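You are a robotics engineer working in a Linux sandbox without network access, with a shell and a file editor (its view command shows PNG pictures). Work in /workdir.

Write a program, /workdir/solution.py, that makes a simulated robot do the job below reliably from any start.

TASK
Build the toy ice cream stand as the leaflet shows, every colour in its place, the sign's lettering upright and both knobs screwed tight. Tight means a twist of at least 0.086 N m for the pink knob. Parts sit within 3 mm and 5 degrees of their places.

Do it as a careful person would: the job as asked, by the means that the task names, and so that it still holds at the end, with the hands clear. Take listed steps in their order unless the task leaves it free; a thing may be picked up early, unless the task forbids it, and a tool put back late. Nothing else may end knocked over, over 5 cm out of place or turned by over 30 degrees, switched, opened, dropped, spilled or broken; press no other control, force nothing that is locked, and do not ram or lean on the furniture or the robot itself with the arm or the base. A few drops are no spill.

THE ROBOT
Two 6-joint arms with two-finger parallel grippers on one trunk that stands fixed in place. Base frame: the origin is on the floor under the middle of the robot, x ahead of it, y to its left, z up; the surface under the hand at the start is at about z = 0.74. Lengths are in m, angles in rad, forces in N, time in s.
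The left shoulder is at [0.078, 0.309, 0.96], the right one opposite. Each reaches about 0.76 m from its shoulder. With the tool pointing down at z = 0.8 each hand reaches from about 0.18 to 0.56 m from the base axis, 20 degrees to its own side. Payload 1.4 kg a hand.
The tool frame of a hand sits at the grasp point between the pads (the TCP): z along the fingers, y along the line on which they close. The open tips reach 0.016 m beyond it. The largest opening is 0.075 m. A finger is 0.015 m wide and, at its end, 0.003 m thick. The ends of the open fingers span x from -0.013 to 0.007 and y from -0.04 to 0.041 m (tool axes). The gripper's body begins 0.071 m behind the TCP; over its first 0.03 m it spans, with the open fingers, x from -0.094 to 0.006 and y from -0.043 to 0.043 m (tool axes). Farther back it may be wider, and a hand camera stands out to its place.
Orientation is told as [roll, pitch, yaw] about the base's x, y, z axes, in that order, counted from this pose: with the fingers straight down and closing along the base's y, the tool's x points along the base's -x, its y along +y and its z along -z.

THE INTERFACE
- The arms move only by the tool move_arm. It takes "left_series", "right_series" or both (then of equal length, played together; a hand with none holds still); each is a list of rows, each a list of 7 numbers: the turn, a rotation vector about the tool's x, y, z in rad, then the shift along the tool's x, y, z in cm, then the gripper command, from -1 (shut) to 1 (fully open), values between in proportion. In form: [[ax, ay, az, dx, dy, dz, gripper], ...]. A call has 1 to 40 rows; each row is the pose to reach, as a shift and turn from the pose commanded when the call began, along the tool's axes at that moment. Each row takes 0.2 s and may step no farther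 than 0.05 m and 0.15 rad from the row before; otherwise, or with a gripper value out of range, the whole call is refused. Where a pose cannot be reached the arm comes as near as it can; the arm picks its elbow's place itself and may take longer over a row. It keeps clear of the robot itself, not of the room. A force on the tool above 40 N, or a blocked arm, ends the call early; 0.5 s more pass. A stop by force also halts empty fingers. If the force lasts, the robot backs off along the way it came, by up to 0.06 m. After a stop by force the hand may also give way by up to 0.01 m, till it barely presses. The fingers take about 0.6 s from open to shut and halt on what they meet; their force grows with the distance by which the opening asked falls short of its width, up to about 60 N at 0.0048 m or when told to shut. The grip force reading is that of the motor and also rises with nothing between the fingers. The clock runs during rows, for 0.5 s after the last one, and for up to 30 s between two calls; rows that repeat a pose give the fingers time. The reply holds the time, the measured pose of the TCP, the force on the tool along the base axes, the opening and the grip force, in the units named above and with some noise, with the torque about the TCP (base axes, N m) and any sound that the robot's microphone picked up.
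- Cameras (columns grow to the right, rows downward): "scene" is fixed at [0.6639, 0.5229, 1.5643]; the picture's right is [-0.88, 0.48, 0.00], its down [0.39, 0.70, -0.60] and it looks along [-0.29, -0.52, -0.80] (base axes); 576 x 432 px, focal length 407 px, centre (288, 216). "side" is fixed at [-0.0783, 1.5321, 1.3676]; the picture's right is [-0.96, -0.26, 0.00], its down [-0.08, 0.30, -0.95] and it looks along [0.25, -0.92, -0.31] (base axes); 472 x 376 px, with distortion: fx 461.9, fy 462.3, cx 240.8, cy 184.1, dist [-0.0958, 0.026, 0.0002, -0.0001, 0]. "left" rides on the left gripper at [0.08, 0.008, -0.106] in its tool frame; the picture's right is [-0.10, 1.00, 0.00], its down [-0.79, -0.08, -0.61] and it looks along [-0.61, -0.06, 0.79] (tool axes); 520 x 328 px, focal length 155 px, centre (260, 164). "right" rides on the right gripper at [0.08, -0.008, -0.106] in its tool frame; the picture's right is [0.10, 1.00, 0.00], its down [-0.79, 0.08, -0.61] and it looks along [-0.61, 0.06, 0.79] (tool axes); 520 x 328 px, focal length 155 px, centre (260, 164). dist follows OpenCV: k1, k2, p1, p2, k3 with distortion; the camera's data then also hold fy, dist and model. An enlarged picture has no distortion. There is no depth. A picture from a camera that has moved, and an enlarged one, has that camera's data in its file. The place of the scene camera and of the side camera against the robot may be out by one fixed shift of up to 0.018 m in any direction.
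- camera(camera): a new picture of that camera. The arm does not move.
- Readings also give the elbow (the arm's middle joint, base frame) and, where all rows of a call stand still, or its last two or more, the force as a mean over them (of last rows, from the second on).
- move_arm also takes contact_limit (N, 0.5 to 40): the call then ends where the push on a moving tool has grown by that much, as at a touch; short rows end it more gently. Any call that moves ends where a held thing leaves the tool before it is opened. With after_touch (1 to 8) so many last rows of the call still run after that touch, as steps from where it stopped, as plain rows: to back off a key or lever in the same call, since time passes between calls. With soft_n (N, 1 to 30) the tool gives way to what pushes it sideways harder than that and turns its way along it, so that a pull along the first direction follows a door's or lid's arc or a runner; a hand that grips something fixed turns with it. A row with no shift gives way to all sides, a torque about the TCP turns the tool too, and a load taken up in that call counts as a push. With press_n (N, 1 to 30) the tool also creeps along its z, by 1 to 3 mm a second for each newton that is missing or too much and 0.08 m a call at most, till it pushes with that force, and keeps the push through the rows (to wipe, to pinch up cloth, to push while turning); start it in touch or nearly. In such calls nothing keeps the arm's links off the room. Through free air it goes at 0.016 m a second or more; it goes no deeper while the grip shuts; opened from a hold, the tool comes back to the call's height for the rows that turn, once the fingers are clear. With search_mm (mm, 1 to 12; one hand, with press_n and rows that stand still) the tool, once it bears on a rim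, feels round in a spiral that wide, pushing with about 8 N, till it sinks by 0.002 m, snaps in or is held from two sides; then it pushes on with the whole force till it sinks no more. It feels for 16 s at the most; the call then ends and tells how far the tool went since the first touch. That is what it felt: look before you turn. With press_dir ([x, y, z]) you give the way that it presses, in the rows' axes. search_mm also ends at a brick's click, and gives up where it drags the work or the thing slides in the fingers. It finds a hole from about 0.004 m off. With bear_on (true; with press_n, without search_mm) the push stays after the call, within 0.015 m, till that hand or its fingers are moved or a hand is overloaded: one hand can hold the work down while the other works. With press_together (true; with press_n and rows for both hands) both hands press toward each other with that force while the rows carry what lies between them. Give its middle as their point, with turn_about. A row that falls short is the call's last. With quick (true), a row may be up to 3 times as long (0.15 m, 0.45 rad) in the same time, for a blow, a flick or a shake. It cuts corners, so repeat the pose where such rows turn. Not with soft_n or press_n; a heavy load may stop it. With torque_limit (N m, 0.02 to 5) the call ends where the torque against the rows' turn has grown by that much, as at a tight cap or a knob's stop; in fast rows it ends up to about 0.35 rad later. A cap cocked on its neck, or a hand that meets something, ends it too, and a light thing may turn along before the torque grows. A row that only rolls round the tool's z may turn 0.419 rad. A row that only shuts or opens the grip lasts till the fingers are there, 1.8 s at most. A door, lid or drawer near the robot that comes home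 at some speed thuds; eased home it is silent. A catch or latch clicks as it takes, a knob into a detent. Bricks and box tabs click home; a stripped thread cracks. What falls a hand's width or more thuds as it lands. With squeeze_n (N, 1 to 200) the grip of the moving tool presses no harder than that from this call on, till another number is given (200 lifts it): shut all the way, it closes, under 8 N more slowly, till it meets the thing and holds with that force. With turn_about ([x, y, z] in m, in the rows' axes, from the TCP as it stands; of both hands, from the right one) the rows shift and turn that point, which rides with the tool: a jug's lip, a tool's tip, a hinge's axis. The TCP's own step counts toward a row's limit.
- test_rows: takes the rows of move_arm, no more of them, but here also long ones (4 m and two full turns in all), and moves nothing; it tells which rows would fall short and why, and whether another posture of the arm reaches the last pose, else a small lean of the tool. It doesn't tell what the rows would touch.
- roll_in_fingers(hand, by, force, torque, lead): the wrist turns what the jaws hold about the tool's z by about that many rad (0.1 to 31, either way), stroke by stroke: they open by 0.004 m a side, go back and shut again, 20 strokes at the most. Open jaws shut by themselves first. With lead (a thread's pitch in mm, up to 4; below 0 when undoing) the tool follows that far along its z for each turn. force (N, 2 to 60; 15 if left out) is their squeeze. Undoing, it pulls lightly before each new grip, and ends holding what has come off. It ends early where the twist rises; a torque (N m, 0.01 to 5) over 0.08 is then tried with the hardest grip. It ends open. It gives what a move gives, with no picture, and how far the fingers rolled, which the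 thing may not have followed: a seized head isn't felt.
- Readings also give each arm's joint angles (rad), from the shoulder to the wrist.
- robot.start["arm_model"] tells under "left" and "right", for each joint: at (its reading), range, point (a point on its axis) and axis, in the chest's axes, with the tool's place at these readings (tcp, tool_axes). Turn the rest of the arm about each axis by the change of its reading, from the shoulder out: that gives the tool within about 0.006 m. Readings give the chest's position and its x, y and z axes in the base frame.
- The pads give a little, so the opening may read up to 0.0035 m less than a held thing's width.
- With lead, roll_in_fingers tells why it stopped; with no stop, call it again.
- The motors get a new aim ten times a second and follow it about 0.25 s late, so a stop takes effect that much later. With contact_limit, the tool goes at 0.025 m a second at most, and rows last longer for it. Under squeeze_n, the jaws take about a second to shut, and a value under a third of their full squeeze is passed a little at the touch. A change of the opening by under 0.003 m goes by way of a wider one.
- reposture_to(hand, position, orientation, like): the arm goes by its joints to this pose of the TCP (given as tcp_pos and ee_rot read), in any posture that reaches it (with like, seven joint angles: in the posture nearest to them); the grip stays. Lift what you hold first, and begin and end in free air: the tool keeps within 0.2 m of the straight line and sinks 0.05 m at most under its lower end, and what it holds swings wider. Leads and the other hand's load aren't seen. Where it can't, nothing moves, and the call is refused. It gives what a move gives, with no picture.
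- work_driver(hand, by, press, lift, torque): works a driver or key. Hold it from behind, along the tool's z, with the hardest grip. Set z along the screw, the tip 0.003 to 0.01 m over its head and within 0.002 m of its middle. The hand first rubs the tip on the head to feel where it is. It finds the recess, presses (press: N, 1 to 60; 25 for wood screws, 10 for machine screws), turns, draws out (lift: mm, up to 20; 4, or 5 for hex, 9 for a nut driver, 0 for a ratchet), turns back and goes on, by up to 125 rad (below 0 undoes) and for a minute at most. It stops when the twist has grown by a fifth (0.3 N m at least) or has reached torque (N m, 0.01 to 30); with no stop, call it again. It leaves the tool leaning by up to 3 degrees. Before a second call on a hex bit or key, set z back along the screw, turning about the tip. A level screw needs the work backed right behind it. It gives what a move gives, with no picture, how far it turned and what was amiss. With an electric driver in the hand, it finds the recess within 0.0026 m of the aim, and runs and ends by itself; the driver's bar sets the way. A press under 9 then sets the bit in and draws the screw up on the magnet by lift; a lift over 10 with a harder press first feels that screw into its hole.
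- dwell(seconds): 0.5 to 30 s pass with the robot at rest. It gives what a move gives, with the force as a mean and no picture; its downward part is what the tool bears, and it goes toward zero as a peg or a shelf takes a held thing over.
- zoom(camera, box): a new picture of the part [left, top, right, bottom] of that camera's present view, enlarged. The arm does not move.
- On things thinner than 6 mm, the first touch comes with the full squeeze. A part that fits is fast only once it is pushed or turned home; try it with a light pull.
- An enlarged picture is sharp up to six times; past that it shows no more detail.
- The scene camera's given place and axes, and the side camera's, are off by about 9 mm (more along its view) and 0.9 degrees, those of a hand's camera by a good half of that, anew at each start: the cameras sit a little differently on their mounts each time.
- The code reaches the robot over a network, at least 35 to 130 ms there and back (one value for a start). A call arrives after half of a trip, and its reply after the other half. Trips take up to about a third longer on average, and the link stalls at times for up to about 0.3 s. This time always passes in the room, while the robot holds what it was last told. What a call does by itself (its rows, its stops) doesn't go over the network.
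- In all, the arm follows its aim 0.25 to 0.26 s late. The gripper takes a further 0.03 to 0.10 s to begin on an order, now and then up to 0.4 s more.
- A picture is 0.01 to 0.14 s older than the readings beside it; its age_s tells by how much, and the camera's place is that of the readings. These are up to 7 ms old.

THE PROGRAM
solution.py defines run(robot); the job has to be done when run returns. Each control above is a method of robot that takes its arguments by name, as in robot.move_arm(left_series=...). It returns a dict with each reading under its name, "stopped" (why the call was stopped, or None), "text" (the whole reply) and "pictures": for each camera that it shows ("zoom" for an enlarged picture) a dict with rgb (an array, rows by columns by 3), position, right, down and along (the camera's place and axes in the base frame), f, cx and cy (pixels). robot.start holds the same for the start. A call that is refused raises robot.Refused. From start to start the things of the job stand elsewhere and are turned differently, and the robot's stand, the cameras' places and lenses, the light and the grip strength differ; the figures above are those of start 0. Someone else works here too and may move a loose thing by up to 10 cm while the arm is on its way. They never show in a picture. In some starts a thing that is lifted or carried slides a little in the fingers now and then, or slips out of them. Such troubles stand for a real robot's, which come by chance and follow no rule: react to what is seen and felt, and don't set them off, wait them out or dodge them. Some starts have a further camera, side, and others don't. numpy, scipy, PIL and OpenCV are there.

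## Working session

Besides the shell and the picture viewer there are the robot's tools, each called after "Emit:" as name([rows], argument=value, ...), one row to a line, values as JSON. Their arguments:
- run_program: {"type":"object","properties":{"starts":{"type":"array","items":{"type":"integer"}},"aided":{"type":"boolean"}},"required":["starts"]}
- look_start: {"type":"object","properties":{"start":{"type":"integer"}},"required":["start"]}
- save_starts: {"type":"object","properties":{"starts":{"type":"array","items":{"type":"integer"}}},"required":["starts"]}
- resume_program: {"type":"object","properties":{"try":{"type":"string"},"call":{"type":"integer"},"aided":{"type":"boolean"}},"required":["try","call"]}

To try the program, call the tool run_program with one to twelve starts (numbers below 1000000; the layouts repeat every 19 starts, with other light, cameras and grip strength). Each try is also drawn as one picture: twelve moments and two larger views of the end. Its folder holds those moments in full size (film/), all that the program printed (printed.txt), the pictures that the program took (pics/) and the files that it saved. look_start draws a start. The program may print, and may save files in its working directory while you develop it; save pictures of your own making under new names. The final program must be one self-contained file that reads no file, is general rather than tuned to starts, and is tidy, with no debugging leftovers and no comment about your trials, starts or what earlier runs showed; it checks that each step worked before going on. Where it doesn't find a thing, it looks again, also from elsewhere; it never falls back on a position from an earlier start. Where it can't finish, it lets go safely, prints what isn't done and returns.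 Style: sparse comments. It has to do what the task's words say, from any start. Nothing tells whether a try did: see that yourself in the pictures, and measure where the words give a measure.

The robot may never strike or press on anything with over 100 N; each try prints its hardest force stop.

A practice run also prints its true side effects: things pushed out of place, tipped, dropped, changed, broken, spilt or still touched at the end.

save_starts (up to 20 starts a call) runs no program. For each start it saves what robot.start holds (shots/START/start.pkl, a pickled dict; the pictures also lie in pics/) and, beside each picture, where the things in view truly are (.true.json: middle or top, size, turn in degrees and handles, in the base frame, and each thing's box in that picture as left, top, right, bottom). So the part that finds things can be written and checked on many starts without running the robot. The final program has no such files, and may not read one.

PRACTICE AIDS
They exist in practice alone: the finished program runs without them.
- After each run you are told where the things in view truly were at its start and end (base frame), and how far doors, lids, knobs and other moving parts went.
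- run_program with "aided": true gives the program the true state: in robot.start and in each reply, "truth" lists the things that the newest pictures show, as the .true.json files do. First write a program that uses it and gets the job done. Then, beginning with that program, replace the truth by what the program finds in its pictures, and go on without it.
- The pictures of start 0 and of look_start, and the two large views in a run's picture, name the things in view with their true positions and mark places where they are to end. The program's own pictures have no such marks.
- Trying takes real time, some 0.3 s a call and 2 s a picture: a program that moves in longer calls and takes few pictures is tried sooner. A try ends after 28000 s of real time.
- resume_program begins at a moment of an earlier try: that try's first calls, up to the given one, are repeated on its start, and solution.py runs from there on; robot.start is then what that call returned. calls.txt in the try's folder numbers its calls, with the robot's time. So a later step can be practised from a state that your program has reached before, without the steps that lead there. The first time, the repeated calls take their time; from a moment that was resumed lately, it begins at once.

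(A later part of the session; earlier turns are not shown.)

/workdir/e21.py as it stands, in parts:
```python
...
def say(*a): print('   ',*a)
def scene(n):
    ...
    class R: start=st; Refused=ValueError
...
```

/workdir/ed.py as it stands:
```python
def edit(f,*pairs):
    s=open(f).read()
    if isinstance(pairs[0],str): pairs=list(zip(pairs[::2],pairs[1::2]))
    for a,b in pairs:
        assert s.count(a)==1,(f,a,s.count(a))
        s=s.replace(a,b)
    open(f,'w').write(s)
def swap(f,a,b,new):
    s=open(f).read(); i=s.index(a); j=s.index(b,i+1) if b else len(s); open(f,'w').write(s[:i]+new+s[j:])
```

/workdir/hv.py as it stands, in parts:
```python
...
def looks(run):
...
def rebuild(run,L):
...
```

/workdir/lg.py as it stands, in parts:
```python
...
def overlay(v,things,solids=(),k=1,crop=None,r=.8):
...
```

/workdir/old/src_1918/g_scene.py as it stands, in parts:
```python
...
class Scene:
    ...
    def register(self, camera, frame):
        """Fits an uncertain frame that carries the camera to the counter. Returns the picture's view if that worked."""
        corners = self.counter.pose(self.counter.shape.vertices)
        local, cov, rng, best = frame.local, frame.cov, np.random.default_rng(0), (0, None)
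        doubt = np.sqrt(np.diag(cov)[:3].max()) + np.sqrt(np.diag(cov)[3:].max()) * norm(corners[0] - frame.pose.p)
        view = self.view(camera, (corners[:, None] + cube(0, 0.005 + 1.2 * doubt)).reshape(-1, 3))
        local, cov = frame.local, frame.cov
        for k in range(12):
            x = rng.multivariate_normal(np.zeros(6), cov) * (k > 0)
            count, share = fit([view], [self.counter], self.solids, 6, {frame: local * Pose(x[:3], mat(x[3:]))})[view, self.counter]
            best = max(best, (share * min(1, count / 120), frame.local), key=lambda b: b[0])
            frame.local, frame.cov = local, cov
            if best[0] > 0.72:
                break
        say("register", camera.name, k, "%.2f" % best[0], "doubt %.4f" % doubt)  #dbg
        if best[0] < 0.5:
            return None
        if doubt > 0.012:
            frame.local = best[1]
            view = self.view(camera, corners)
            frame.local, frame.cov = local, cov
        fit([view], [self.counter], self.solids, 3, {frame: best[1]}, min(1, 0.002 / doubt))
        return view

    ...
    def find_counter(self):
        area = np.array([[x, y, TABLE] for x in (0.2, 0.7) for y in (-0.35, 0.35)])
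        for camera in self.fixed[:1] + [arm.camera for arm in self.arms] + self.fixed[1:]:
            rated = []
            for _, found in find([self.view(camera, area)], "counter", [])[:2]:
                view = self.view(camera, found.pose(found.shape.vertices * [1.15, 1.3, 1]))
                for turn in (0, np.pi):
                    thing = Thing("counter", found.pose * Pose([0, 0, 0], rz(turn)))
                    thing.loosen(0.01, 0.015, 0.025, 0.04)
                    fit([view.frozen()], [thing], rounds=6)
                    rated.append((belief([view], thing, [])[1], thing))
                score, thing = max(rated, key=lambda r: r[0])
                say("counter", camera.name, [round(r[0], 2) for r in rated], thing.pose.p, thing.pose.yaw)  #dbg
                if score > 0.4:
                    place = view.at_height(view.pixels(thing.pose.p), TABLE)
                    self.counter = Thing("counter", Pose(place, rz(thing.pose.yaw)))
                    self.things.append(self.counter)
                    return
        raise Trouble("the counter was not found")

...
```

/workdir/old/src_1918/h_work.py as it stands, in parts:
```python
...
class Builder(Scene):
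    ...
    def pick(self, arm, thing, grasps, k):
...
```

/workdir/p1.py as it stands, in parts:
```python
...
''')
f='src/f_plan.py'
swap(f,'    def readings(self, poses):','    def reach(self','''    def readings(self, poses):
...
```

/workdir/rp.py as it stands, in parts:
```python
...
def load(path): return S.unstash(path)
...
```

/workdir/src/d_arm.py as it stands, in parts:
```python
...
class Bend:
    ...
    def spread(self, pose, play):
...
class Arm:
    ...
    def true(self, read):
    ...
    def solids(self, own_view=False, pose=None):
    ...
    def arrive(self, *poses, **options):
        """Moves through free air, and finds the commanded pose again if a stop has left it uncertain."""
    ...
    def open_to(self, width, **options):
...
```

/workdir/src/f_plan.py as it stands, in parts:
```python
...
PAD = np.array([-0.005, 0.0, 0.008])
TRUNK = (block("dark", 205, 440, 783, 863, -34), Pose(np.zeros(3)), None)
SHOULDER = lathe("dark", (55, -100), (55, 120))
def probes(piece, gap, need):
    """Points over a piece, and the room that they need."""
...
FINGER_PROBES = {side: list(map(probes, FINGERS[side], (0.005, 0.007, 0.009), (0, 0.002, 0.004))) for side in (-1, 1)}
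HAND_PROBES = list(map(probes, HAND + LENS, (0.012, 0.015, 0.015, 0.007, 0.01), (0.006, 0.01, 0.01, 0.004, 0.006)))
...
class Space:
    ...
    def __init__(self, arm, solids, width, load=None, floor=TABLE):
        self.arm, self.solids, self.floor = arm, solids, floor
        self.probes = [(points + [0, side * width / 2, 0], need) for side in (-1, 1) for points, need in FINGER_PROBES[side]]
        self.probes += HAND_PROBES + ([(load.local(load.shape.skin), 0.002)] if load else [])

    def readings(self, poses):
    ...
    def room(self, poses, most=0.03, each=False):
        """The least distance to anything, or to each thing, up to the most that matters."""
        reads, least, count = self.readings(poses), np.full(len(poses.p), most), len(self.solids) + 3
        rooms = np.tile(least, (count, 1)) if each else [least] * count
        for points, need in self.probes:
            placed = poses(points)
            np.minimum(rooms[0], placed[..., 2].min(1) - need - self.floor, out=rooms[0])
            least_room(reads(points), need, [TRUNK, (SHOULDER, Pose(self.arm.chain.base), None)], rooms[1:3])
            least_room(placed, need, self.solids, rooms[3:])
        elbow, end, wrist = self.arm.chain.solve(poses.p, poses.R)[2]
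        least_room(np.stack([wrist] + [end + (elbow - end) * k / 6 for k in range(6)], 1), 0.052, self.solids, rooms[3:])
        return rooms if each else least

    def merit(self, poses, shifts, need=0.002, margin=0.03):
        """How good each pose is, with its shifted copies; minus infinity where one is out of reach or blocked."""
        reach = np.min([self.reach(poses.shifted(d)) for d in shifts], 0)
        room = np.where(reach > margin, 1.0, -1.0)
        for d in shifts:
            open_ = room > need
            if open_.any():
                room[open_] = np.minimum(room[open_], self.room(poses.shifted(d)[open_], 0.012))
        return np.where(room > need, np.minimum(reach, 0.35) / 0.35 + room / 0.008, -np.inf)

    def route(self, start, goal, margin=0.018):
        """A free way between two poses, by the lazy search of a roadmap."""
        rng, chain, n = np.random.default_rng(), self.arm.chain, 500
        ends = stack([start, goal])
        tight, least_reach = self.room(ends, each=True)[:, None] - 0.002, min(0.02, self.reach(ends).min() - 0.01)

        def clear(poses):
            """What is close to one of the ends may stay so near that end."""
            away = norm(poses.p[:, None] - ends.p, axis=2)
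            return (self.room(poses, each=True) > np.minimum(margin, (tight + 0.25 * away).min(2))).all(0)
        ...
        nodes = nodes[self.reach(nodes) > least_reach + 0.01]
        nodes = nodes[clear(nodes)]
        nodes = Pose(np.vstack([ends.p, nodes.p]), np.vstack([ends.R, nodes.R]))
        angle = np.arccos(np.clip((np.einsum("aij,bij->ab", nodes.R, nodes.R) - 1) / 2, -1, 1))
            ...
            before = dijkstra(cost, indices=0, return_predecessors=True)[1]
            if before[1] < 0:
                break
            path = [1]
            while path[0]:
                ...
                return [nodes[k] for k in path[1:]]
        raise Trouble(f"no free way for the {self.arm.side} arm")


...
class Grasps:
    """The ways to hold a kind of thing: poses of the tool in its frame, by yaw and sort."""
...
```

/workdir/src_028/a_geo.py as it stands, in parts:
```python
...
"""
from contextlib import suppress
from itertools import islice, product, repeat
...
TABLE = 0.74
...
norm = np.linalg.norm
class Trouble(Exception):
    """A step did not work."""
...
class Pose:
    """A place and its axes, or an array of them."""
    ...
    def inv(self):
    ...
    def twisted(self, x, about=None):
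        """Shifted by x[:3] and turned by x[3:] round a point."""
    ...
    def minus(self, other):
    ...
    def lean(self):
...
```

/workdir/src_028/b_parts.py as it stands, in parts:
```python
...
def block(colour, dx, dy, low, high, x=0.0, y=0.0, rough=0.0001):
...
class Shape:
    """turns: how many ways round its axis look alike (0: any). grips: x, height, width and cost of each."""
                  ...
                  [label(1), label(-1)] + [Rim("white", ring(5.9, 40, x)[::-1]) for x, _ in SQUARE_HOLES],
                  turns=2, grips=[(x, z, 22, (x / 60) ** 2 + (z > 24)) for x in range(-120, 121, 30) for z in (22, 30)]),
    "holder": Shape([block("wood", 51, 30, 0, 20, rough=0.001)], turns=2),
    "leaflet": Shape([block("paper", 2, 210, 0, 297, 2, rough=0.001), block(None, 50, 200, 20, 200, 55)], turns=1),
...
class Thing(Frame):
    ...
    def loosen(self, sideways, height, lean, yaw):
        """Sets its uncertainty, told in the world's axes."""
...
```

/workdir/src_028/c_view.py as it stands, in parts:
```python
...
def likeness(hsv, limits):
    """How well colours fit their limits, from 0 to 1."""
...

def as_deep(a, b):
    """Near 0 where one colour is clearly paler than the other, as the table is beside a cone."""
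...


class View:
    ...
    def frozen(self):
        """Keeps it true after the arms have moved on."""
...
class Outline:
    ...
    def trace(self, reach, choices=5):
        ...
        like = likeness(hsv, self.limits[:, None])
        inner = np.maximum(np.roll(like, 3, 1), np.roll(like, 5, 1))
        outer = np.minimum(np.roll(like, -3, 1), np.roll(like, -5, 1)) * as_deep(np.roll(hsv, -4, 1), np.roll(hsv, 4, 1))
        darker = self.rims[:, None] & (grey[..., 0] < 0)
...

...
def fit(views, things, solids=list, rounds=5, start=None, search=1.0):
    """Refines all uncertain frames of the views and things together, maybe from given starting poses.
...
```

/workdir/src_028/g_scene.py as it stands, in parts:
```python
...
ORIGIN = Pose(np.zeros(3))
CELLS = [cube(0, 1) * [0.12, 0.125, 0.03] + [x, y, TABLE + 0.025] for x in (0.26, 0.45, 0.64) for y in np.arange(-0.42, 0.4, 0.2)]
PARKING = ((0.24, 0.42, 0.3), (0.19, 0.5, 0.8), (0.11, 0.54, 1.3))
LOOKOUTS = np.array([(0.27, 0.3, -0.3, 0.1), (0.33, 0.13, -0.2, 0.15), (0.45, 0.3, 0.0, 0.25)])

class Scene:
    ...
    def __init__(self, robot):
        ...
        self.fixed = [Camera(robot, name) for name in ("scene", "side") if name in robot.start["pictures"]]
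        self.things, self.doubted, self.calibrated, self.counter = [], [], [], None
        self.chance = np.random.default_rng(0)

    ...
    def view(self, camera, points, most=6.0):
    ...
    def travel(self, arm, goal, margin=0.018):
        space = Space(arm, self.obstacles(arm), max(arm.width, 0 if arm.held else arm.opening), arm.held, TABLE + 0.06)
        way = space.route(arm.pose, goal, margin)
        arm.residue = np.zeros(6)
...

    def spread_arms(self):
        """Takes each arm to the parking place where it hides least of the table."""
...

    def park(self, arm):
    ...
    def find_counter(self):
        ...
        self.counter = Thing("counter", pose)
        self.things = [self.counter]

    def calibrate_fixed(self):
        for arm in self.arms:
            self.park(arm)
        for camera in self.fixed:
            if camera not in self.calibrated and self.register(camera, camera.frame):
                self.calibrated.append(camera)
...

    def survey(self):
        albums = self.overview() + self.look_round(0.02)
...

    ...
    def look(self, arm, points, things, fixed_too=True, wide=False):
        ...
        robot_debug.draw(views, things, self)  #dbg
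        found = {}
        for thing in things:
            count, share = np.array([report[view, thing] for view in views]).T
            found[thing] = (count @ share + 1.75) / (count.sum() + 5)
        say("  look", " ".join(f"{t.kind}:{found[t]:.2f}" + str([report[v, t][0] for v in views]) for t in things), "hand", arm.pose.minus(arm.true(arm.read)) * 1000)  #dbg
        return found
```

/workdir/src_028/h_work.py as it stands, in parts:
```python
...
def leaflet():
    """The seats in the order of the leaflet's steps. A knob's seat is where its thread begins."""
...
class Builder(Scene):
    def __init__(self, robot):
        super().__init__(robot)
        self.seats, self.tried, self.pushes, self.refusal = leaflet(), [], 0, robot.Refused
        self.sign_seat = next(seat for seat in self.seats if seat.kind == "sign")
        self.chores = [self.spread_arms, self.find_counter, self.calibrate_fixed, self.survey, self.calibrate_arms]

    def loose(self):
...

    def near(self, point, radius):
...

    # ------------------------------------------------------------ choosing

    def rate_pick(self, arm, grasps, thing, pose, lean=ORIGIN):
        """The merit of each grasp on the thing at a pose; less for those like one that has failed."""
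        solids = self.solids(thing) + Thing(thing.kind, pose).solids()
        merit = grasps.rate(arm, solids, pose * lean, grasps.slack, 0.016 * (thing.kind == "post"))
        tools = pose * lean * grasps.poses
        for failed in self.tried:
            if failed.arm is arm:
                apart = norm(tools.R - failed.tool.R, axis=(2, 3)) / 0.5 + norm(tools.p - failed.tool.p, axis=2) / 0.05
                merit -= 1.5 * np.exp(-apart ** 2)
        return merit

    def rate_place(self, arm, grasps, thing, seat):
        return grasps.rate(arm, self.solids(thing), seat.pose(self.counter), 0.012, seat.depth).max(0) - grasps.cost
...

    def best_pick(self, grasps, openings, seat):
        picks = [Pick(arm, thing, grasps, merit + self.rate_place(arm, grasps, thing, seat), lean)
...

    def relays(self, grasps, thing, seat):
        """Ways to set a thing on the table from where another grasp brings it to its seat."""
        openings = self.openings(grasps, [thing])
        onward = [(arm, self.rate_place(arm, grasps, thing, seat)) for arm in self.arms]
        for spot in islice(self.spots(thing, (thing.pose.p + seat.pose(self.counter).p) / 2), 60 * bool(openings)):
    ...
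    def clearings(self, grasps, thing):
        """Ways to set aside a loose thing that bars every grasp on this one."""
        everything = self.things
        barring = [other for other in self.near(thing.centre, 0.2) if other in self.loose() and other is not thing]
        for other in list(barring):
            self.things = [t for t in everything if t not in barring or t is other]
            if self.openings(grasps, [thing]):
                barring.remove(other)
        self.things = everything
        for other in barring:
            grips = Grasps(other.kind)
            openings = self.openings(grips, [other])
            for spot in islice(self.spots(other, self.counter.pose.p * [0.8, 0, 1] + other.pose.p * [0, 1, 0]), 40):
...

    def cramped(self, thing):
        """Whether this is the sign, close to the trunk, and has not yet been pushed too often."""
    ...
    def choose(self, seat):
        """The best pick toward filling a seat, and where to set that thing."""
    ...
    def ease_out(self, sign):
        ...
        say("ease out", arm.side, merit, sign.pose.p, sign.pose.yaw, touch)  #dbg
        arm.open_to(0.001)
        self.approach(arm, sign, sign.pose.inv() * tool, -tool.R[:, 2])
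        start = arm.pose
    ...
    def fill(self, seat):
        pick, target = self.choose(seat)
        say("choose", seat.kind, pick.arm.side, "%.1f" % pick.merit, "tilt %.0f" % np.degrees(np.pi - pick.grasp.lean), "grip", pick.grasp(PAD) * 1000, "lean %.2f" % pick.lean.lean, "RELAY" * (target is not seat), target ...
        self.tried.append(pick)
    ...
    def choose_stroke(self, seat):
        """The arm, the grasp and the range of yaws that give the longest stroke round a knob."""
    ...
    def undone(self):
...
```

```bash
cd /workdir && cat > p2.py <<'E'
from ed import *
edit('src/a_geo.py','from contextlib import suppress','from contextlib import contextmanager, suppress')
edit('src/b_parts.py','''    "holder": Shape(''','''    "trunk": Shape([block("dark", 121, 432, 796, 856, 41, rough=0.002)]),
    "holder": Shape(''',
'for x in range(-120, 121, 30) for z in (22, 30)]),','''
                                  for x in range(-120, 121, 30) for z in (15, 22, 30)]),''',
'(x / 60) ** 2 + (z > 24)) \n','(x / 60) ** 2 + (z != 22))\n')
f='src/f_plan.py'
edit(f,'TRUNK = (block("dark", 205, 440, 783, 863, -34), Pose(np.zeros(3)), None)','TRUNK_ZONE = (block("dark", 205, 440, 783, 863, -34), Pose(np.zeros(3)), None)',
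'''        self.probes = [(points + [0, side * width / 2, 0], need) for side in (-1, 1) for points, need in FINGER_PROBES[side]]
        self.probes += HAND_PROBES + ([(load.local(load.shape.skin), 0.002)] if load else [])
''','''        fingers = [(points + [0, side * width / 2, 0], need) for side in (-1, 1) for points, need in FINGER_PROBES[side]]
        shoulder = (SHOULDER, Pose(arm.chain.base), None)
        self.probes = [(*probe, [shoulder, TRUNK_ZONE]) for probe in fingers + HAND_PROBES]
        if load:
            self.probes.append((load.local(load.shape.skin), 0.002, [shoulder]))
''','''        for points, need in self.probes:''','''        for points, need, body in self.probes:''',
'[TRUNK, (SHOULDER, Pose(self.arm.chain.base), None)], rooms[1:3])','body, rooms[1:3])',
'''        return np.where(room > need, np.minimum(reach, 0.35) / 0.35 + room / 0.008, -np.inf)''',
'''        return np.where(room > need, np.interp(reach, [0, 0.12, 0.35], [-1.5, 0.35, 1]) + room / 0.008, -np.inf)''',
'def route(self, start, goal, margin=0.018):\n        """A free way between two poses, by the lazy search of a roadmap."""',
'def route(self, start, goal, margin):\n        """A free way between two poses, by the lazy search of a roadmap; None if there is none."""',
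'        raise Trouble(f"no free way for the {self.arm.side} arm")\n','        return None\n',
'''            if before[1] < 0:
                break
''','''            if before[1] < 0:
                return None
''')
f='src/g_scene.py'
swap(f,'        way = space.route(arm.pose, goal, margin)','    def spread_arms','''        for margin in (margin, margin, 0.009, 0.004):
            way = space.route(arm.pose, goal, margin)
            if way:
                arm.residue = np.zeros(6)
                say("travel", arm.side, margin, [w.p for w in way])  #dbg
                return arm.arrive(*way, step=min(2 * margin, 0.035), turn=min(7 * margin, 0.12))
        raise Trouble(f"no free way for the {arm.side} arm")

''')
edit(f,'self.things, self.doubted, self.calibrated, self.counter = [], [], [], None','self.things, self.doubted, self.calibrated, self.counter = [Thing("trunk", ORIGIN)], [], [], None',
'        self.things = [self.counter]\n','        self.things.append(self.counter)\n',
'''    def survey(self):''','''    def find_trunk(self):
        """Ties the world's axes to the robot's trunk, which is surer than the given places of the cameras."""
        views, rated = [self.view(camera, CELLS[0], 1) for camera in self.calibrated], []
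        for x in (0, -0.02, 0.02, -0.04, 0.04):
            trunk = Thing("trunk", Pose([x, 0, 0]))
            trunk.loosen(0.015, 1e-4, 1e-4, 0.01)
            rated.append((share_found(fit(views, [trunk], rounds=6), trunk), trunk.pose))
        share, pose = max(rated, key=lambda r: r[0])
        say("trunk", [round(r[0], 2) for r in rated], pose.p, pose.yaw)  #dbg
        if share > 0.55:
            for frame in [self.counter] + [camera.frame for camera in self.calibrated]:
                frame.local = pose.inv() * frame.local

    def survey(self):''',
'''        found = {}
        for thing in things:
            count, share = np.array([report[view, thing] for view in views]).T
            found[thing] = (count @ share + 1.75) / (count.sum() + 5)
''','''        found = {thing: share_found(report, thing) for thing in things}
''',
'LOOKOUTS = np.array([(0.27, 0.3, -0.3, 0.1), (0.33, 0.13, -0.2, 0.15), (0.45, 0.3, 0.0, 0.25)])','LOOKOUTS = np.array([(0.27, 0.3, -0.3, 0.17), (0.33, 0.13, -0.2, 0.24), (0.45, 0.3, 0.0, 0.33)])')
s=open('src/c_view.py').read()
s+='''

def share_found(report, thing):
    """The share of a thing's outline that a fit found in all views; undecided where little of it shows."""
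    count, share = np.array([(0, 0)] + [result for (_, other), result in report.items() if other is thing]).T
    return (count @ share + 1.75) / (count.sum() + 5)
'''
open('src/c_view.py','w').write(s)
f='src/h_work.py'
edit(f,'self.calibrate_fixed, self.survey,','self.calibrate_fixed, self.find_trunk, self.survey,\n                      ',
'self.seats, self.tried, self.pushes, self.refusal = leaflet(), [], 0, robot.Refused','self.seats, self.tried, self.foreseen, self.pushes, self.refusal = leaflet(), [], set(), 0, robot.Refused',
'''    # ------------------------------------------------------------ choosing
''','''    # ------------------------------------------------------------ choosing

    @contextmanager
    def imagining(self, gone=(), up_to=None):
        """Plans as if some things were gone, and as if the stand were built up to a seat."""
        real, ahead = self.things, [seat for seat in self.seats[:self.seats.index(up_to) if up_to else 0] if not seat.thing]
        for seat in ahead:
            seat.thing = Thing(seat.kind, seat.pose(self.counter))
        self.things = [thing for thing in real if thing not in gone] + [seat.thing for seat in ahead]
        yield
        self.things = real
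        for seat in ahead:
            seat.thing = None
''',
'''    def relays(self, grasps, thing, seat):
        """Ways to set a thing on the table from where another grasp brings it to its seat."""
        openings = self.openings(grasps, [thing])
''','''    def relays(self, grasps, thing, openings, seat):
        """Ways to set a thing on the table from where another grasp brings it to its seat."""
''',
'''        everything = self.things
''','',
'''        for other in list(barring):
            self.things = [t for t in everything if t not in barring or t is other]
            if self.openings(grasps, [thing]):
                barring.remove(other)
        self.things = everything
        for other in barring:
            grips = Grasps(other.kind)
''','''        if self.ease(grasps, thing, barring) == -np.inf:
            return
        for other in list(barring):
            if self.ease(grasps, thing, set(barring) - {other}) > -np.inf:
                barring.remove(other)
        self.foreseen -= set(barring)
        for other in barring:
            grips = Grasps(other.kind)
''',
'''    def best_pick(self''','''    def ease(self, grasps, thing, gone, up_to=None):
        """The merit of the best grasp on a thing in an imagined scene."""
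        with self.imagining(gone, up_to):
            return max((merit.max() for _, _, merit, _ in self.openings(grasps, [thing])), default=-np.inf)

    def best_pick(self''',
'''    def cramped(self''','''    def rescue(self):
        """The pick and the spot that save a loose thing from being shut in by the growing stand, if there is need."""
        for seat in self.undone():
            for thing in self.loose():
                if thing.kind == seat.kind and thing not in self.foreseen:
                    grasps, ways = Grasps(thing.kind), []
                    later = self.ease(grasps, thing, self.loose(), seat)
                    if later < 1 and later < self.ease(grasps, thing, self.loose()) - 0.5:
                        openings = self.openings(grasps, [thing])
                        say("shut in", thing.kind, thing.pose.p, later, len(openings))  #dbg
                        if not openings:
                            continue
                        with self.imagining(up_to=seat):
                            ways = list(islice(self.relays(grasps, thing, openings, seat), 5))
                    self.foreseen.add(thing)
                    if ways:
                        return max(ways, key=lambda way: way[0])[1:]
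        return None

    def cramped(self''',
'''islice(self.relays(grasps, thing, seat), 5)] \\
''','''islice(self.relays(grasps, thing, self.openings(grasps, [thing]), seat), 5)] \\
''',
'''        arm.open_to(0.001)
''','''        self.park(arm)
        arm.open_to(0.001)
''',
'pick, target = self.choose(seat)\n        say("choose", seat.kind,','pick, target = self.rescue() or self.choose(seat)\n        say("choose", pick.thing.kind,')
E
PYTHONPATH=. python3 p2.py && grep -n '"sign": Shape' -A4 src/b_parts.py && cat > e15.py <<'E'
from e21 import *
import lg
O=[]
lg.say=lambda *a:O.append(a)
for n in map(int,sys.argv[1:]):
    b,st,seen=scene(n); T=b.things; T.append(Thing('trunk',ORIGIN)); t0=time.time(); out=f'{n}: '
    def ease(sign):
        global out
        b.pushes+=1
        lengthwise, outward = (sign.pose.R * np.sign(sign.pose.R[0])).T[:2]
        hooks = [hook for inward in (lengthwise, -lengthwise) for hook in b.hooks(sign, inward, outward)]
        merit, arm, T, touch, push = max(hooks, key=lambda hook: hook[0])
        if merit==-np.inf: raise Trouble('x')
        out+=' hook:%s(%.1f)'%(arm.side[0],merit+100*(T.p[0]))
        inward=-np.sign(sign.pose.inv()(T.p)[0])*np.eye(3)[0]; outward=np.sign(sign.pose.R[0,1])*np.eye(3)[1]
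        c=sign.pose(inward*0.06); a=-0.02/0.195*np.cross(inward,outward)[2]
        sign.local=sign.local.twisted(np.r_[sign.pose.R@inward*0.012,0,0,a],c)
    b.ease_out=ease
    for seat in b.seats:
        while not seat.thing:
            try: pick,target=b.rescue() or b.choose(seat)
            except Trouble: out+=f' {seat.kind[:3]}:NONE'; seat.thing=[t for t in b.loose() if t.kind==seat.kind][0]; seat.thing.local=seat.pose(b.counter); break
            out+=' %s:%s%d%s%s(%.1f)'%(pick.thing.kind[:3],pick.arm.side[0],round(np.degrees(np.pi-pick.grasp.lean)),'L%.2f'%pick.lean.lean if pick.lean.lean>.01 else '','' if target is seat else '>RELAY%s'%target.pose(b.counter).p[:2].round(2),pick.merit)
            pick.thing.local=target.pose(b.counter); target.thing=pick.thing
        if seat.kind=='knob':
            O.clear(); b.choose_stroke(seat); out+=' turn:%s%s/%s'%(O[0][1][0],O[0][2][5:],O[0][4][5:])
        seat.done=True
    print(out,'%.0fs'%(time.time()-t0),flush=True)
E
export OMP_NUM_THREADS=1; (python3 e15.py 0 9 12 14 1 2 3 4 5 6 > o1.txt 2>&1 &  python3 e15.py 13 17 16 8 7 10 11 15 18 > o2.txt 2>&1 &) ; sleep 1
```

```text
145:    "sign": Shape([block("white", 135, 11, 0, 40)],
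146-                  [label(1), label(-1)] + [Rim("white", ring(5.9, 40, x)[::-1]) for x, _ in SQUARE_HOLES],
147-                  turns=2, grips=[(x, z, 22, (x / 60) ** 2 + (z != 22))
148-                                  for x in range(-120, 121, 30) for z in (15, 22, 30)]),
149-    "trunk": Shape([block("dark", 121, 432, 796, 856, 41, rough=0.002)]),
```

```bash
cd /workdir && cat > p3.py <<'E'
from ed import *
edit('src/c_view.py','''        inner = np.maximum(np.roll(like, 3, 1), np.roll(like, 5, 1))
''','''        inner = np.maximum(like, SHADE * likeness(hsv, in_shade(self.limits)[:, None]))
        inner = np.maximum(np.roll(inner, 3, 1), np.roll(inner, 5, 1))
''','''def as_deep(a, b):''','''SHADE = 0.7


def in_shade(limits):
    """The limits of colours in the hand's shadow, where white takes on the tint of the table."""
    return limits * [1, 1, 1, 1, 0.4, 1] + [0, 0, 0, 0.2, 0, 0] * (limits[:, 2:3] == 0)


def as_deep(a, b):''')
E
PYTHONPATH=. python3 p3.py; grep -nE "look|aim|down|home|confirm|width" runs/028_start51/dbg.txt | awk -F'[][ ]' '$2>=440 && $2<=465' | cut -c1-220; grep -E "look post|aim|down|home|confirm|width|TROUBLE" runs/028_start55/dbg.txt | awk -F'[][ ]' '($2>=415 && $2<=470) || ($2>=600 && $2<=620)' | cut -c1-200
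```

```text
273:[440 531]   look swirl:0.88[43, 40, 49] hand [-0.2737 -0.381   0.222  -0.474   0.0454 -0.1301]
274:[442 533]   look swirl:0.78[47] hand [-0.0009  0.0185  0.0137  0.0514  0.0342  0.0024]
276:[444 536]   width 0.0286 0.029
278:[450 541]   look swirl:0.48[69, 30, 26, 41] counter:0.88[22, 106, 174, 0] blue:0.93[0, 25, 33, 0] purple:0.91[0, 66, 36, 0] green:0.94[69, 56, 77, 73] pink:0.95[8, 18, 42, 28] yellow:0.97[4, 19, 39, 27] brown:0.95[96
279:[454 546]   look swirl:0.54[75, 29, 43] counter:0.83[17, 177, 0] blue:0.91[0, 33, 0] purple:0.91[0, 31, 0] green:0.95[50, 59, 73] pink:0.93[0, 42, 31] yellow:0.96[0, 41, 27] brown:0.95[98, 80, 75] cone:0.71[0, 13, 0]
280:[454 546]   aim [ 1.9 -1.3 23.1 -4.1 -7.  -2.7]
281:[455 552]   down [  2.3  -3.    4.1 -12.4 -14.    3.4] [ 2.5 -2.4  4.8]
282:[456 552]   home [  3.8  -5.    4.  -26.8 -26.    4.8] [ 2.4 -2.7  6.5]
284:[461 555]   look swirl:0.29[77, 46, 46] green:0.94[66, 88, 73] pink:0.94[19, 42, 39] yellow:0.96[9, 36, 27] brown:0.97[78, 62, 50] cone:0.76[0, 13, 0] cone:0.84[0, 7, 15] hand [-0.0415  0.1928 -0.0774  0.703  -0.2985
285:[461 555]   confirm [-2.7 -0.7  2.   0.5 -2.9 -0.4]
286:[464 555]   look swirl:0.30[73, 48, 46] green:0.93[62, 88, 73] pink:0.94[16, 42, 37] yellow:0.96[7, 36, 27] brown:0.98[78, 62, 49] cone:0.82[0, 13, 0] cone:0.84[0, 7, 15] hand [ 0.0236  0.1981 -0.1061  0.4336 -0.4305
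287:[464 555]   confirm [ -4.4   0.3   0.1 -18.6  -7.2 -13.6]
[416 595]   width 0.0173 0.018
[422 601]   look post:0.79[88, 92, 104, 72] counter:0.90[75, 85, 106, 204] pink:0.91[0, 0, 32, 24] brown:0.94[8, 11, 41, 16] cone:0.75[0, 0, 12, 0] cone:0.79[0, 0, 12, 8] hand [ 0.6  0.6 -0.2 -1.5  0.
[426 606]   look post:0.78[97, 115, 47] counter:0.88[58, 95, 174] pink:0.87[0, 35, 24] brown:0.92[14, 46, 16] cone:0.61[0, 6, 0] cone:0.75[0, 14, 10] hand [-0.0512 -0.1974 -0.1905 -1.1803  0.0655  0.1
[426 606]   aim [-1.1 -2.6 25.1 -2.6  7.9  1.8]
[427 610]   down [  0.1  -2.5  23.9   0.8 -13.5   7.8] [0.8 2.6 7.1]
[432 613]   look post:0.81[97, 113, 47] counter:0.88[55, 99, 173] pink:0.87[0, 35, 25] brown:0.92[16, 45, 16] cone:0.70[0, 6, 0] cone:0.78[0, 13, 10] hand [-0.2686  0.9504  0.0229  1.0621 -0.3108  0.9
[432 613]   aim [-2.7  1.2 25.8  4.9  1.   2.6]
[433 617]   down [ -0.1   2.6  24.4  11.7 -10.    9.5] [-0.7  0.3  8.4]
[438 620]   look post:0.78[97, 115, 47] counter:0.90[57, 97, 171] pink:0.89[0, 35, 25] brown:0.93[14, 45, 16] cone:0.70[0, 6, 0] cone:0.81[0, 13, 9] hand [-0.0068 -0.1934  0.2576  0.1391 -0.3505 -0.04
[438 620]   aim [-3.  -0.3 25.   0.1 15.7  6.3]
[439 624]   down [ 0.3  1.1 22.5 17.8 -6.7  4.3] [-0.7  2.1  7.1]
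[444 627]   look post:0.79[95, 116, 46] counter:0.89[61, 97, 176] pink:0.89[0, 35, 26] brown:0.96[15, 45, 16] cone:0.70[0, 6, 0] cone:0.81[0, 13, 9] hand [-0.1302 -0.0594  0.2825 -0.4546 -0.1394  0.82
[444 627]   aim [ 2.7 -2.2 28.3 -1.5 -3.7 -3.9]
[445 631]   down [  2.7  -0.5  24.9   4.  -20.9  -1.3] [0.3 1.6 9.2]
[450 634]   look post:0.78[96, 116, 47] counter:0.87[56, 100, 175] pink:0.92[0, 33, 26] brown:0.94[16, 45, 16] cone:0.70[0, 6, 0] cone:0.85[0, 14, 9] hand [-0.3268  0.1114  0.0424 -0.0398  0.3552  0.5
[450 634]   aim [-2.1  2.7 26.8  1.   5.1  8.9]
[451 638]   down [  0.2   3.4  25.7  17.5 -11.9  15. ] [-2.9 -0.2  8.1]
[456 641]   look post:0.75[96, 117, 47] counter:0.88[56, 100, 174] pink:0.88[0, 35, 26] brown:0.96[15, 45, 16] cone:0.70[0, 6, 0] cone:0.81[0, 14, 9] hand [-0.0278 -0.0221  0.1928 -0.1735  0.0636 -0.2
[456 641]   aim [-1.3  0.2 26.2  7.3 13.6  1.2]
[457 646]   down [ 1.2 -0.4 23.2  7.3 -9.8 -1.8] [0.2 2.  8.8]
[462 649]   look post:0.77[97, 119, 51] counter:0.90[53, 96, 167] pink:0.89[0, 35, 28] brown:0.93[18, 46, 17] cone:0.61[0, 6, 0] cone:0.78[0, 14, 10] hand [-0.3895  0.5074 -0.4786  0.3015  0.517   0.7
[462 649]   aim [ 0.2  0.4 22.  -5.7  5.  -2.3]
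[463 654]   down [  0.5   0.9  21.1   2.7 -10.6   5. ] [-0.3  1.2  7.8]
[468 656]   look post:0.76[99, 120, 49] counter:0.90[52, 98, 170] pink:0.89[0, 35, 28] brown:0.92[16, 46, 16] cone:0.61[0, 6, 0] cone:0.78[0, 14, 10] hand [ 0.3857 -0.0726  0.2641 -0.2704 -1.1336  0.8
[468 656]   aim [-0.7  0.4 23.9  3.4  5.3  5.5]
[469 661]   down [ 1.1  0.3 20.7  7.8 -8.9  2.5] [-0.2  1.3  6.1]
[470 662] TROUBLE the post does not go in
[602 822]   look post:0.92[130, 130, 34] hand [ 0.2  0.2 -0.2  2.3 -2.5  0.4]
[604 824]   look post:0.89[137] hand [-0.0734  0.087  -0.1256  0.2931  0.1116 -0.0481]
[606 828]   width 0.0171 0.018
[611 832]   look post:0.87[98, 101, 76] counter:0.82[56, 30, 219] blue:0.83[0, 0, 20] purple:0.96[25, 38, 9] cone:0.71[0, 0, 13] cone:0.81[0, 0, 12] hand [ 0.1277 -0.2617  0.2503  0.0537 -0.1279 -0.97
[614 836]   look post:0.88[96, 84] counter:0.81[58, 207] blue:0.83[0, 14] purple:0.91[23, 8] cone:0.65[0, 10] cone:0.61[0, 6] hand [-0.3  0.9 -0.3  1.9  0.6 -0.5]
[614 836]   aim [  1.5   1.3  30.    1.5  -9.8 -13. ]
[615 840]   down [ 0.9  0.4  6.7 -1.1 -2.  -1.3] [-0.6  0.1  2.8]
[616 841]   home [  6.3   0.7   5.8   0.2 -19.2  -1.8] [-2.2  0.5 10.6]
[620 844]   look post:0.89[100, 120] counter:0.81[61, 191] blue:0.84[7, 14] cone:0.73[0, 7] hand [-0.1964 -0.5799 -0.1025 -0.237  -0.3709 -0.2234]
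[620 844]   confirm [  -0.1    0.2    3.1    3.5   -1.5 3131.7]
[620 844] TROUBLE the post does not sit right
```

```bash
cd /workdir && cat > e42.py <<'E'
from hv import *
import lg
def rate(run,L,dz,tw,sd=1.5,draw=None):
    arm,views,thing,T=rebuild(run,L); S=lambda:[s for t in T for s in t.solids()]
    l0=thing.local; thing.local=thing.local.twisted(np.r_[arm.pose.R[2]*dz/1000,0,tw,0],PAD); thing.cov=spread(*[.001*sd]*3,*[.015*sd]*3)
    rep=fit(views,[thing],S,rounds=3)
    if draw is not None: draw+= [overlay(v,[thing],S()) for v in views]
    return share_found(rep,thing), (arm.pose*thing.local).minus(arm.pose*l0)*1000
if __name__=='__main__':
  run=sys.argv[1]
  for L in looks(run):
    if L['held'] and (len(sys.argv)<3 or str(L['n']) in sys.argv[2:]):
        t0=time.time(); res=[rate(run,L,dz,0) for dz in (0,-4,-8,-12,4)]
        print(L['n'],L['kind'],L['share'],' '.join('%.2f(%.0f)'%(s,d[2]) for s,d in res),'%.1fs'%(time.time()-t0),flush=True)
E
export OMP_NUM_THREADS=1; python3 e42.py 028_start55 422 426 432 438 468 611 614; python3 e42.py 028_start51 450 454; cat o1.txt o2.txt
```

```text
422 post 0.79 0.68(-1) 0.67(-6) 0.67(-9) 0.65(-12) 0.70(4) 11.8s
426 post 0.78 0.81(-1) 0.81(-4) 0.86(-8) 0.85(-10) 0.79(4) 1.3s
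432 post 0.81 0.86(-1) 0.87(-5) 0.90(-8) 0.89(-9) 0.85(3) 1.4s
438 post 0.78 0.78(0) 0.80(-6) 0.84(-8) 0.85(-10) 0.80(3) 1.3s
468 post 0.76 0.81(-0) 0.82(-4) 0.85(-6) 0.82(-10) 0.77(3) 1.2s
611 post 0.87 0.90(-0) 0.91(-4) 0.91(-8) 0.84(-15) 0.91(2) 1.2s
614 post 0.88 0.87(1) 0.91(-4) 0.92(-8) 0.92(-10) 0.84(6) 0.9s
450 swirl 0.48 0.91(0) 0.89(-1) 0.76(-8) 0.69(-10) 0.92(1) 12.1s
454 swirl 0.54 0.79(-1) 0.71(-5) 0.73(-6) 0.74(-8) 0.79(0) 1.3s
```

```bash
cd /workdir && cat > e42.py <<'E'
from hv import *
import lg
def joint(run,L,sd):
    arm,views,thing,T=rebuild(run,L); S=lambda:[s for t in T for s in t.solids()]
    if L['k']>1 and 'counter' in L['line']: arm.hand.cov=spread(.002,.002,.002,.006,.006,.006)
    kinds=re.findall(r'(\w+):[\d.]+\[',L['line'])[1:]; near=[]
    for k in kinds: near.append(min([t for t in T if t.kind==k and t not in near and t is not thing],key=lambda t:norm((t.pose.p-thing.pose.p)[:2])))
    thing.cov=spread(*[.001*sd]*3,*[.015*sd]*3); l0=thing.local
    rep=fit(views,[thing]+near,S)
    for v in views: v.frozen()
    arm.hand.cov=None
    return arm,views,thing,S,l0,share_found(rep,thing)
def rate(arm,views,thing,S,l0,dz,sd=2,tw=0):
    thing.local=l0.twisted(np.r_[arm.pose.R[2]*dz/1000,0,tw,0],PAD); thing.cov=spread(*[.001*sd]*3,*[.015*sd]*3)
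    rep=fit(views,[thing],S,rounds=3)
    return share_found(rep,thing), (arm.pose*thing.local).minus(arm.pose*l0)*1000
if __name__=='__main__':
  run=sys.argv[1]; LL=looks(run)
  for L,prev in zip(LL[1:],LL):
    if L['held'] and (len(sys.argv)<3 or str(L['n']) in sys.argv[2:]) and ' sign:' not in L['line'][20:].replace('look sign:','') :
        t0=time.time(); arm,views,thing,S,l0,s0=joint(run,L,1 if prev['held'] else 3); d0=thing.pose.minus(arm.pose*l0)*1000
        res=[rate(arm,views,thing,S,l0,dz) for dz in (0,-5,-10,-15)]; k=np.argmax([r[0]-0.02*(i>0) for i,r in enumerate(res)])
        print(L['n'],L['kind'],L['share'],'%.2f'%s0,d0[:3].round(0),' '.join('%.2f(%.0f)'%(s,d[2]) for s,d in res),res[k][1].round(0) if abs(res[k][1][:3]-d0[:3]).max()>1.5 else '',flush=True)
E
export OMP_NUM_THREADS=1; python3 e42.py 028_start55 ; cat o1.txt o2.txt
```

```text
127 cone 0.88 0.89 [0. 0. 4.] 0.91(4) 0.91(4) 0.31(-3) 0.25(-14) 
131 cone 0.85 0.86 [ 0. -0. -0.] 0.86(-0) 0.87(-0) 0.86(-0) 0.34(-8) 
153 cone 0.84 0.85 [ 0. -0.  1.] 0.86(1) 0.86(1) 0.85(1) 0.31(-12) 
157 cone 0.81 0.84 [ 0. -0. -0.] 0.84(-0) 0.82(-0) 0.82(-0) 0.34(-8) 
178 cone 0.78 0.76 [0. 0. 3.] 0.76(3) 0.76(3) 0.52(0) 0.26(-11) 
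182 cone 0.78 0.81 [0. 0. 0.] 0.79(0) 0.82(0) 0.82(0) 0.27(-8) 
204 pink 0.79 0.81 [-0. -0.  1.] 0.79(1) 0.79(1) 0.53(-3) 0.26(-7) 
208 pink 0.71 0.69 [-0. -0.  0.] 0.71(1) 0.70(1) 0.53(-5) 0.36(-14) 
229 yellow 0.83 0.83 [1. 1. 0.] 0.84(0) 0.83(0) 0.81(0) 0.37(-14) 
232 yellow 0.85 0.85 [-0. -0. -0.] 0.84(-0) 0.84(-0) 0.85(-0) 0.46(-19) 
254 blue 0.91 0.89 [-1.  0.  1.] 0.89(1) 0.89(1) 0.89(1) 0.34(-7) 
258 blue 0.88 0.89 [ 0.  0. -0.] 0.89(-0) 0.89(-0) 0.89(-0) 0.49(-6) 
278 brown 0.84 0.83 [-0. -1.  1.] 0.83(0) 0.83(0) 0.83(0) 0.63(-2) 
281 brown 0.83 0.83 [ 0. -0.  0.] 0.83(0) 0.83(0) 0.83(-0) 0.64(-2) 
300 green 0.98 0.97 [-2.  1.  2.] 0.98(2) 0.98(2) 0.50(-1) 0.45(-7) 
303 green 0.98 0.98 [-0.  0.  0.] 0.98(0) 0.98(0) 0.98(0) 0.49(-9) 
323 purple 0.81 0.80 [-1.  2.  1.] 0.80(2) 0.80(1) 0.52(-3) 0.27(-12) [-0.  0.  2.  2.  0.  1.]
327 purple 0.75 0.77 [-0. -0.  0.] 0.79(0) 0.78(0) 0.61(-2) 0.22(-10) 
349 swirl 0.91 0.94 [-0.  0.  1.] 0.94(1) 0.94(1) 0.92(1) 0.53(-11) 
353 swirl 0.91 0.94 [-0. -0. -1.] 0.95(-1) 0.95(-1) 0.93(-1) 0.62(-9) 
374 cherry 0.8 0.83 [-0.  0.  1.] 0.80(1) 0.82(1) 0.16(-11) 0.16(-9) 
378 cherry 0.84 0.85 [ 0. -0. -0.] 0.85(-0) 0.24(-2) 0.21(-9) 0.20(-9) 
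398 toffee 0.94 0.95 [ 0. -0.  2.] 0.95(2) 0.95(2) 0.28(-10) 0.22(-16) 
402 toffee 0.92 0.96 [-0.  0.  0.] 0.95(0) 0.96(0) 0.37(-7) 0.23(-17) 
422 post 0.79 0.81 [12. -2. -4.] 0.65(6) 0.62(-7) 0.61(-11) 0.52(-14) [ 0. -1.  6. -6. -8. 14.]
426 post 0.78 0.79 [ 0.  0. -1.] 0.80(-1) 0.81(-4) 0.86(-8) 0.80(-13) [-0.  0. -8.  3. -2. 23.]
432 post 0.81 0.87 [-2.  1. -3.] 0.89(-3) 0.93(-5) 0.91(-8) 0.90(-9) [-2.  1. -5.  3.  8. 15.]
438 post 0.78 0.77 [-2.  0. -2.] 0.78(1) 0.85(-6) 0.87(-9) 0.82(-13) [-2.  0. -9.  2. 13.  9.]
444 post 0.79 0.82 [0. 0. 0.] 0.81(-0) 0.84(-8) 0.86(-9) 0.85(-13) [ 0.  0. -9.  2.  1.  7.]
450 post 0.78 0.76 [0. 0. 1.] 0.78(1) 0.81(-7) 0.79(-7) 0.80(-15) [ 0.  1. -7.  4. -0. 29.]
456 post 0.75 0.77 [-2.  0. -1.] 0.77(-3) 0.80(-7) 0.79(-7) 0.82(-13) [ -2.   0. -13.   2.  11.   7.]
462 post 0.77 0.79 [-1.  0. -1.] 0.79(-2) 0.85(-3) 0.85(-8) 0.82(-12) [-1.  1. -8.  4.  4. 15.]
468 post 0.76 0.81 [-1.  1. -3.] 0.82(-3) 0.80(-3) 0.83(-7) 0.81(-11) 
586 post 0.92 0.92 [-1. -0. -3.] 0.92(-3) 0.93(-3) 0.92(-3) 0.92(-3) 
590 post 0.88 0.89 [ 0. -0. -0.] 0.89(-0) 0.89(-0) 0.83(-9) 0.80(-15) 
611 post 0.87 0.94 [-10.   1.  -8.] 0.88(-0) 0.94(-8) 0.95(-8) 0.94(-9) 
614 post 0.88 0.89 [ 0.  0. -1.] 0.90(-0) 0.92(-7) 0.93(-8) 0.91(-14) [-0.  0. -8.  1. -0. -8.]
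664 post 0.95 0.95 [-4. -0.  3.] 0.95(3) 0.89(1) 0.77(-12) 0.76(-14) 
667 post 0.92 0.92 [ 0. -0. -0.] 0.92(-0) 0.93(-0) 0.85(-9) 0.84(-15) 
980 sign 0.78 0.74 [-2. -2.  3.] 0.74(3) 0.75(3) 0.74(3) 0.29(-21) 
983 sign 0.73 0.70 [0. 0. 0.] 0.70(0) 0.72(0) 0.71(0) 0.73(0) 
Traceback (most recent call last):
  File "/workdir/e15.py", line 21, in <module>
    try: pick,target=b.rescue() or b.choose(seat)
                                   ~~~~~~~~^^^^^^
  File "/workdir/src/h_work.py", line 208, in choose
    raise Trouble(f"the {seat.kind} was not found")
lg.Trouble: the knob was not found

During handling of the above exception, another exception occurred:

Traceback (most recent call last):
  File "/workdir/e15.py", line 22, in <module>
    except Trouble: out+=f' {seat.kind[:3]}:NONE'; seat.thing=[t for t in b.loose() if t.kind==seat.kind][0]; seat.thing.local=seat.pose(b.counter); break
                                                              ~~~~~~~~~~~~~~~~~~~~~~~~~~~~~~~~~~~~~~~~~~~^^^
IndexError: list index out of range
Traceback (most recent call last):
  File "/workdir/e15.py", line 21, in <module>
    try: pick,target=b.rescue() or b.choose(seat)
                                   ~~~~~~~~^^^^^^
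  File "/workdir/src/h_work.py", line 208, in choose
    raise Trouble(f"the {seat.kind} was not found")
lg.Trouble: the knob was not found

During handling of the above exception, another exception occurred:

Traceback (most recent call last):
  File "/workdir/e15.py", line 22, in <module>
    except Trouble: out+=f' {seat.kind[:3]}:NONE'; seat.thing=[t for t in b.loose() if t.kind==seat.kind][0]; seat.thing.local=seat.pose(b.counter); break
                                                              ~~~~~~~~~~~~~~~~~~~~~~~~~~~~~~~~~~~~~~~~~~~^^^
IndexError: list index out of range
```

```bash
cd /workdir && for r in 42 47 50 55; do echo == $r; awk '/choose sign/{p=1} /choose knob/{p=0} p' runs/028_start$r/dbg.txt | grep -E "aim|down|home|confirm|choose" | tail -7| cut -c1-150; done; python3 -c "
import json
for c in ('scene','side'):
    print([(t['name'],t['centre']) for t in json.load(open(f'shots/9/pics/000_{c}.true.json'))['things'] if 'toy' not in t['name']])"; grep -h "find knob" runs/023_start28/dbg.txt runs/028_start47/dbg.txt | head; ls runs/*/dbg.txt | wc -l
```

```text
== 42
[551 684] choose sign left 4.0 tilt 25 grip [ 0.  0. 22.] lean 0.00  [0.5 0.1 0.9]
[576 755]   aim [ 0.3  0.6 58.4  6.5  2.4  7.7]
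[577 762]   down [ 0.3 -0.6 39.8 -3.8  4.5  0.4] [ 1.5 -0.7 -1.4]
[578 764]   home [  7.7  -1.6  27.1 -24.8 -58.2  -0.3] [ 1.2 -0.2  6.6]
[583 767]   confirm [   -0.1    -2.5     0.2   -10.5   -93.2 -3135.1]
== 47
[490 635]   home [ 0.5  2.  -1.2  1.8 -0.6  0.7] [-0.8  0.8  5. ]
[495 638]   confirm [ 1.2  1.4 -0.4 -0.2 -0.2  7.1]
[528 644] choose sign right 2.1 tilt 50 grip [ 0.  0. 22.] lean 0.00  [ 0.5 -0.   0.9]
[546 706]   aim [ 1.5 -0.1 54.8 -7.2  7.1  5.1]
[547 711]   down [-0.3  0.5 39.9  6.6 -2.2 -1.7] [ 2.4  1.4 -1.2]
[548 714]   home [  0.2   0.4   2.5  10.8 -12.4  -4.9] [2.5 1.4 0.3]
[553 717]   confirm [  -0.9    0.2    0.6    3.8   -1.6 3140.6]
== 50
[643 885]   home [ 1.5  1.5 -0.3  4.  -1.8  0.9] [-1.9 -2.2  4.6]
[648 888]   confirm [ 1.   0.5 -0.5  0.9 -9.2 -0.4]
[677 893] choose sign right 1.1 tilt 50 grip [ 0.  0. 22.] lean 0.00  [ 0.5 -0.1  0.9]
[695 927]   aim [ 1.2 -0.6 54.6 -4.   6.  -0.5]
[696 932]   down [ 2.1  0.6 39.9 -0.5 -3.6 -3.1] [6.8 0.5 0.9]
[697 934]   home [  4.4   0.9   0.7   6.8 -29.1  -1.5] [-3.9  0.4 -2. ]
[702 936]   confirm [   -0.7     0.2    -0.7     4.9     4.1 -3139.5]
== 55
[967 1110] choose sign right 2.1 tilt 20 grip [-30.   0.  22.] lean 0.27  [ 0.4 -0.1  0.9]
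[983 1172]   aim [ 1.1 -2.3 60.1 -5.9 24.5 -5.5]
[984 1177]   down [-0.2 -0.2 38.   1.7 -2.8 -5.6] [ 1.8 -0.2 -0.7]
[985 1180]   home [  0.1   2.3  26.   33.2 -49.6 -12.1] [-0.7  0.2 11.1]
[989 1183]   confirm [   -1.3     1.8    -0.5   -90.3    16.5 -3139.7]
[('green post', [0.567, -0.2, 0.851]), ('green post', [0.548, -0.252, 0.851]), ('ice cream sign', [0.285, -0.03, 0.76])]
[('green post', [0.567, -0.2, 0.851]), ('green post', [0.548, -0.252, 0.851]), ('ice cream sign', [0.285, -0.03, 0.76])]
[93 39] find knob  0.58 [0.5725 0.2263 0.7399] lean 0.00
[93 39] find knob  0.58 [ 0.6075 -0.0776  0.7397] lean 0.00
58
```

```bash
cd /workdir && python3 - <<'E'
import glob,re,json,numpy as np
K={}
for f in sorted(glob.glob('runs/02[2-8]*/dbg.txt')):
    n=int(f.split('start')[1].split('/')[0])%19
    k=[[float(x) for x in m.split()[:2]] for m in re.findall(r'find knob  0\.[3-9]\d \[([^]]*)\]',open(f).read())][:2]
    if len(k)==2: K[n]=k
print(sorted(K.items())); json.dump(K,open('knobs.json','w'))
E
cat > p4.py <<'E'
from ed import *
edit('e15.py',"t0=time.time(); out=f'{n}: '","t0=time.time(); out=f'{n}: '\n    T+=[Thing('knob',Pose([*k,TABLE])) for k in json.load(open('knobs.json')).get(str(n),[(.3,.5),(.3,-.5)])]")
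E
PYTHONPATH=. python3 p4.py; export OMP_NUM_THREADS=1; (python3 e15.py 0 9 12 14 1 2 3 4 5 6 > o1.txt 2>&1 &  python3 e15.py 13 17 16 8 7 10 11 15 18 > o2.txt 2>&1 &) 
```

```text
[(0, [[0.5267, 0.368], [0.4671, 0.226]]), (4, [[0.2788, 0.1043], [0.5027, 0.2292]]), (9, [[0.5725, 0.2263], [0.6075, -0.0776]]), (12, [[0.5987, -0.0105], [0.5788, 0.0921]]), (13, [[0.4413, 0.4275], [0.3283, 0.2531]]), (15, [[0.427, 0.1708], [0.3284, 0.3473]]), (17, [[0.3795, 0.1113], [0.4852, 0.191]])]
```

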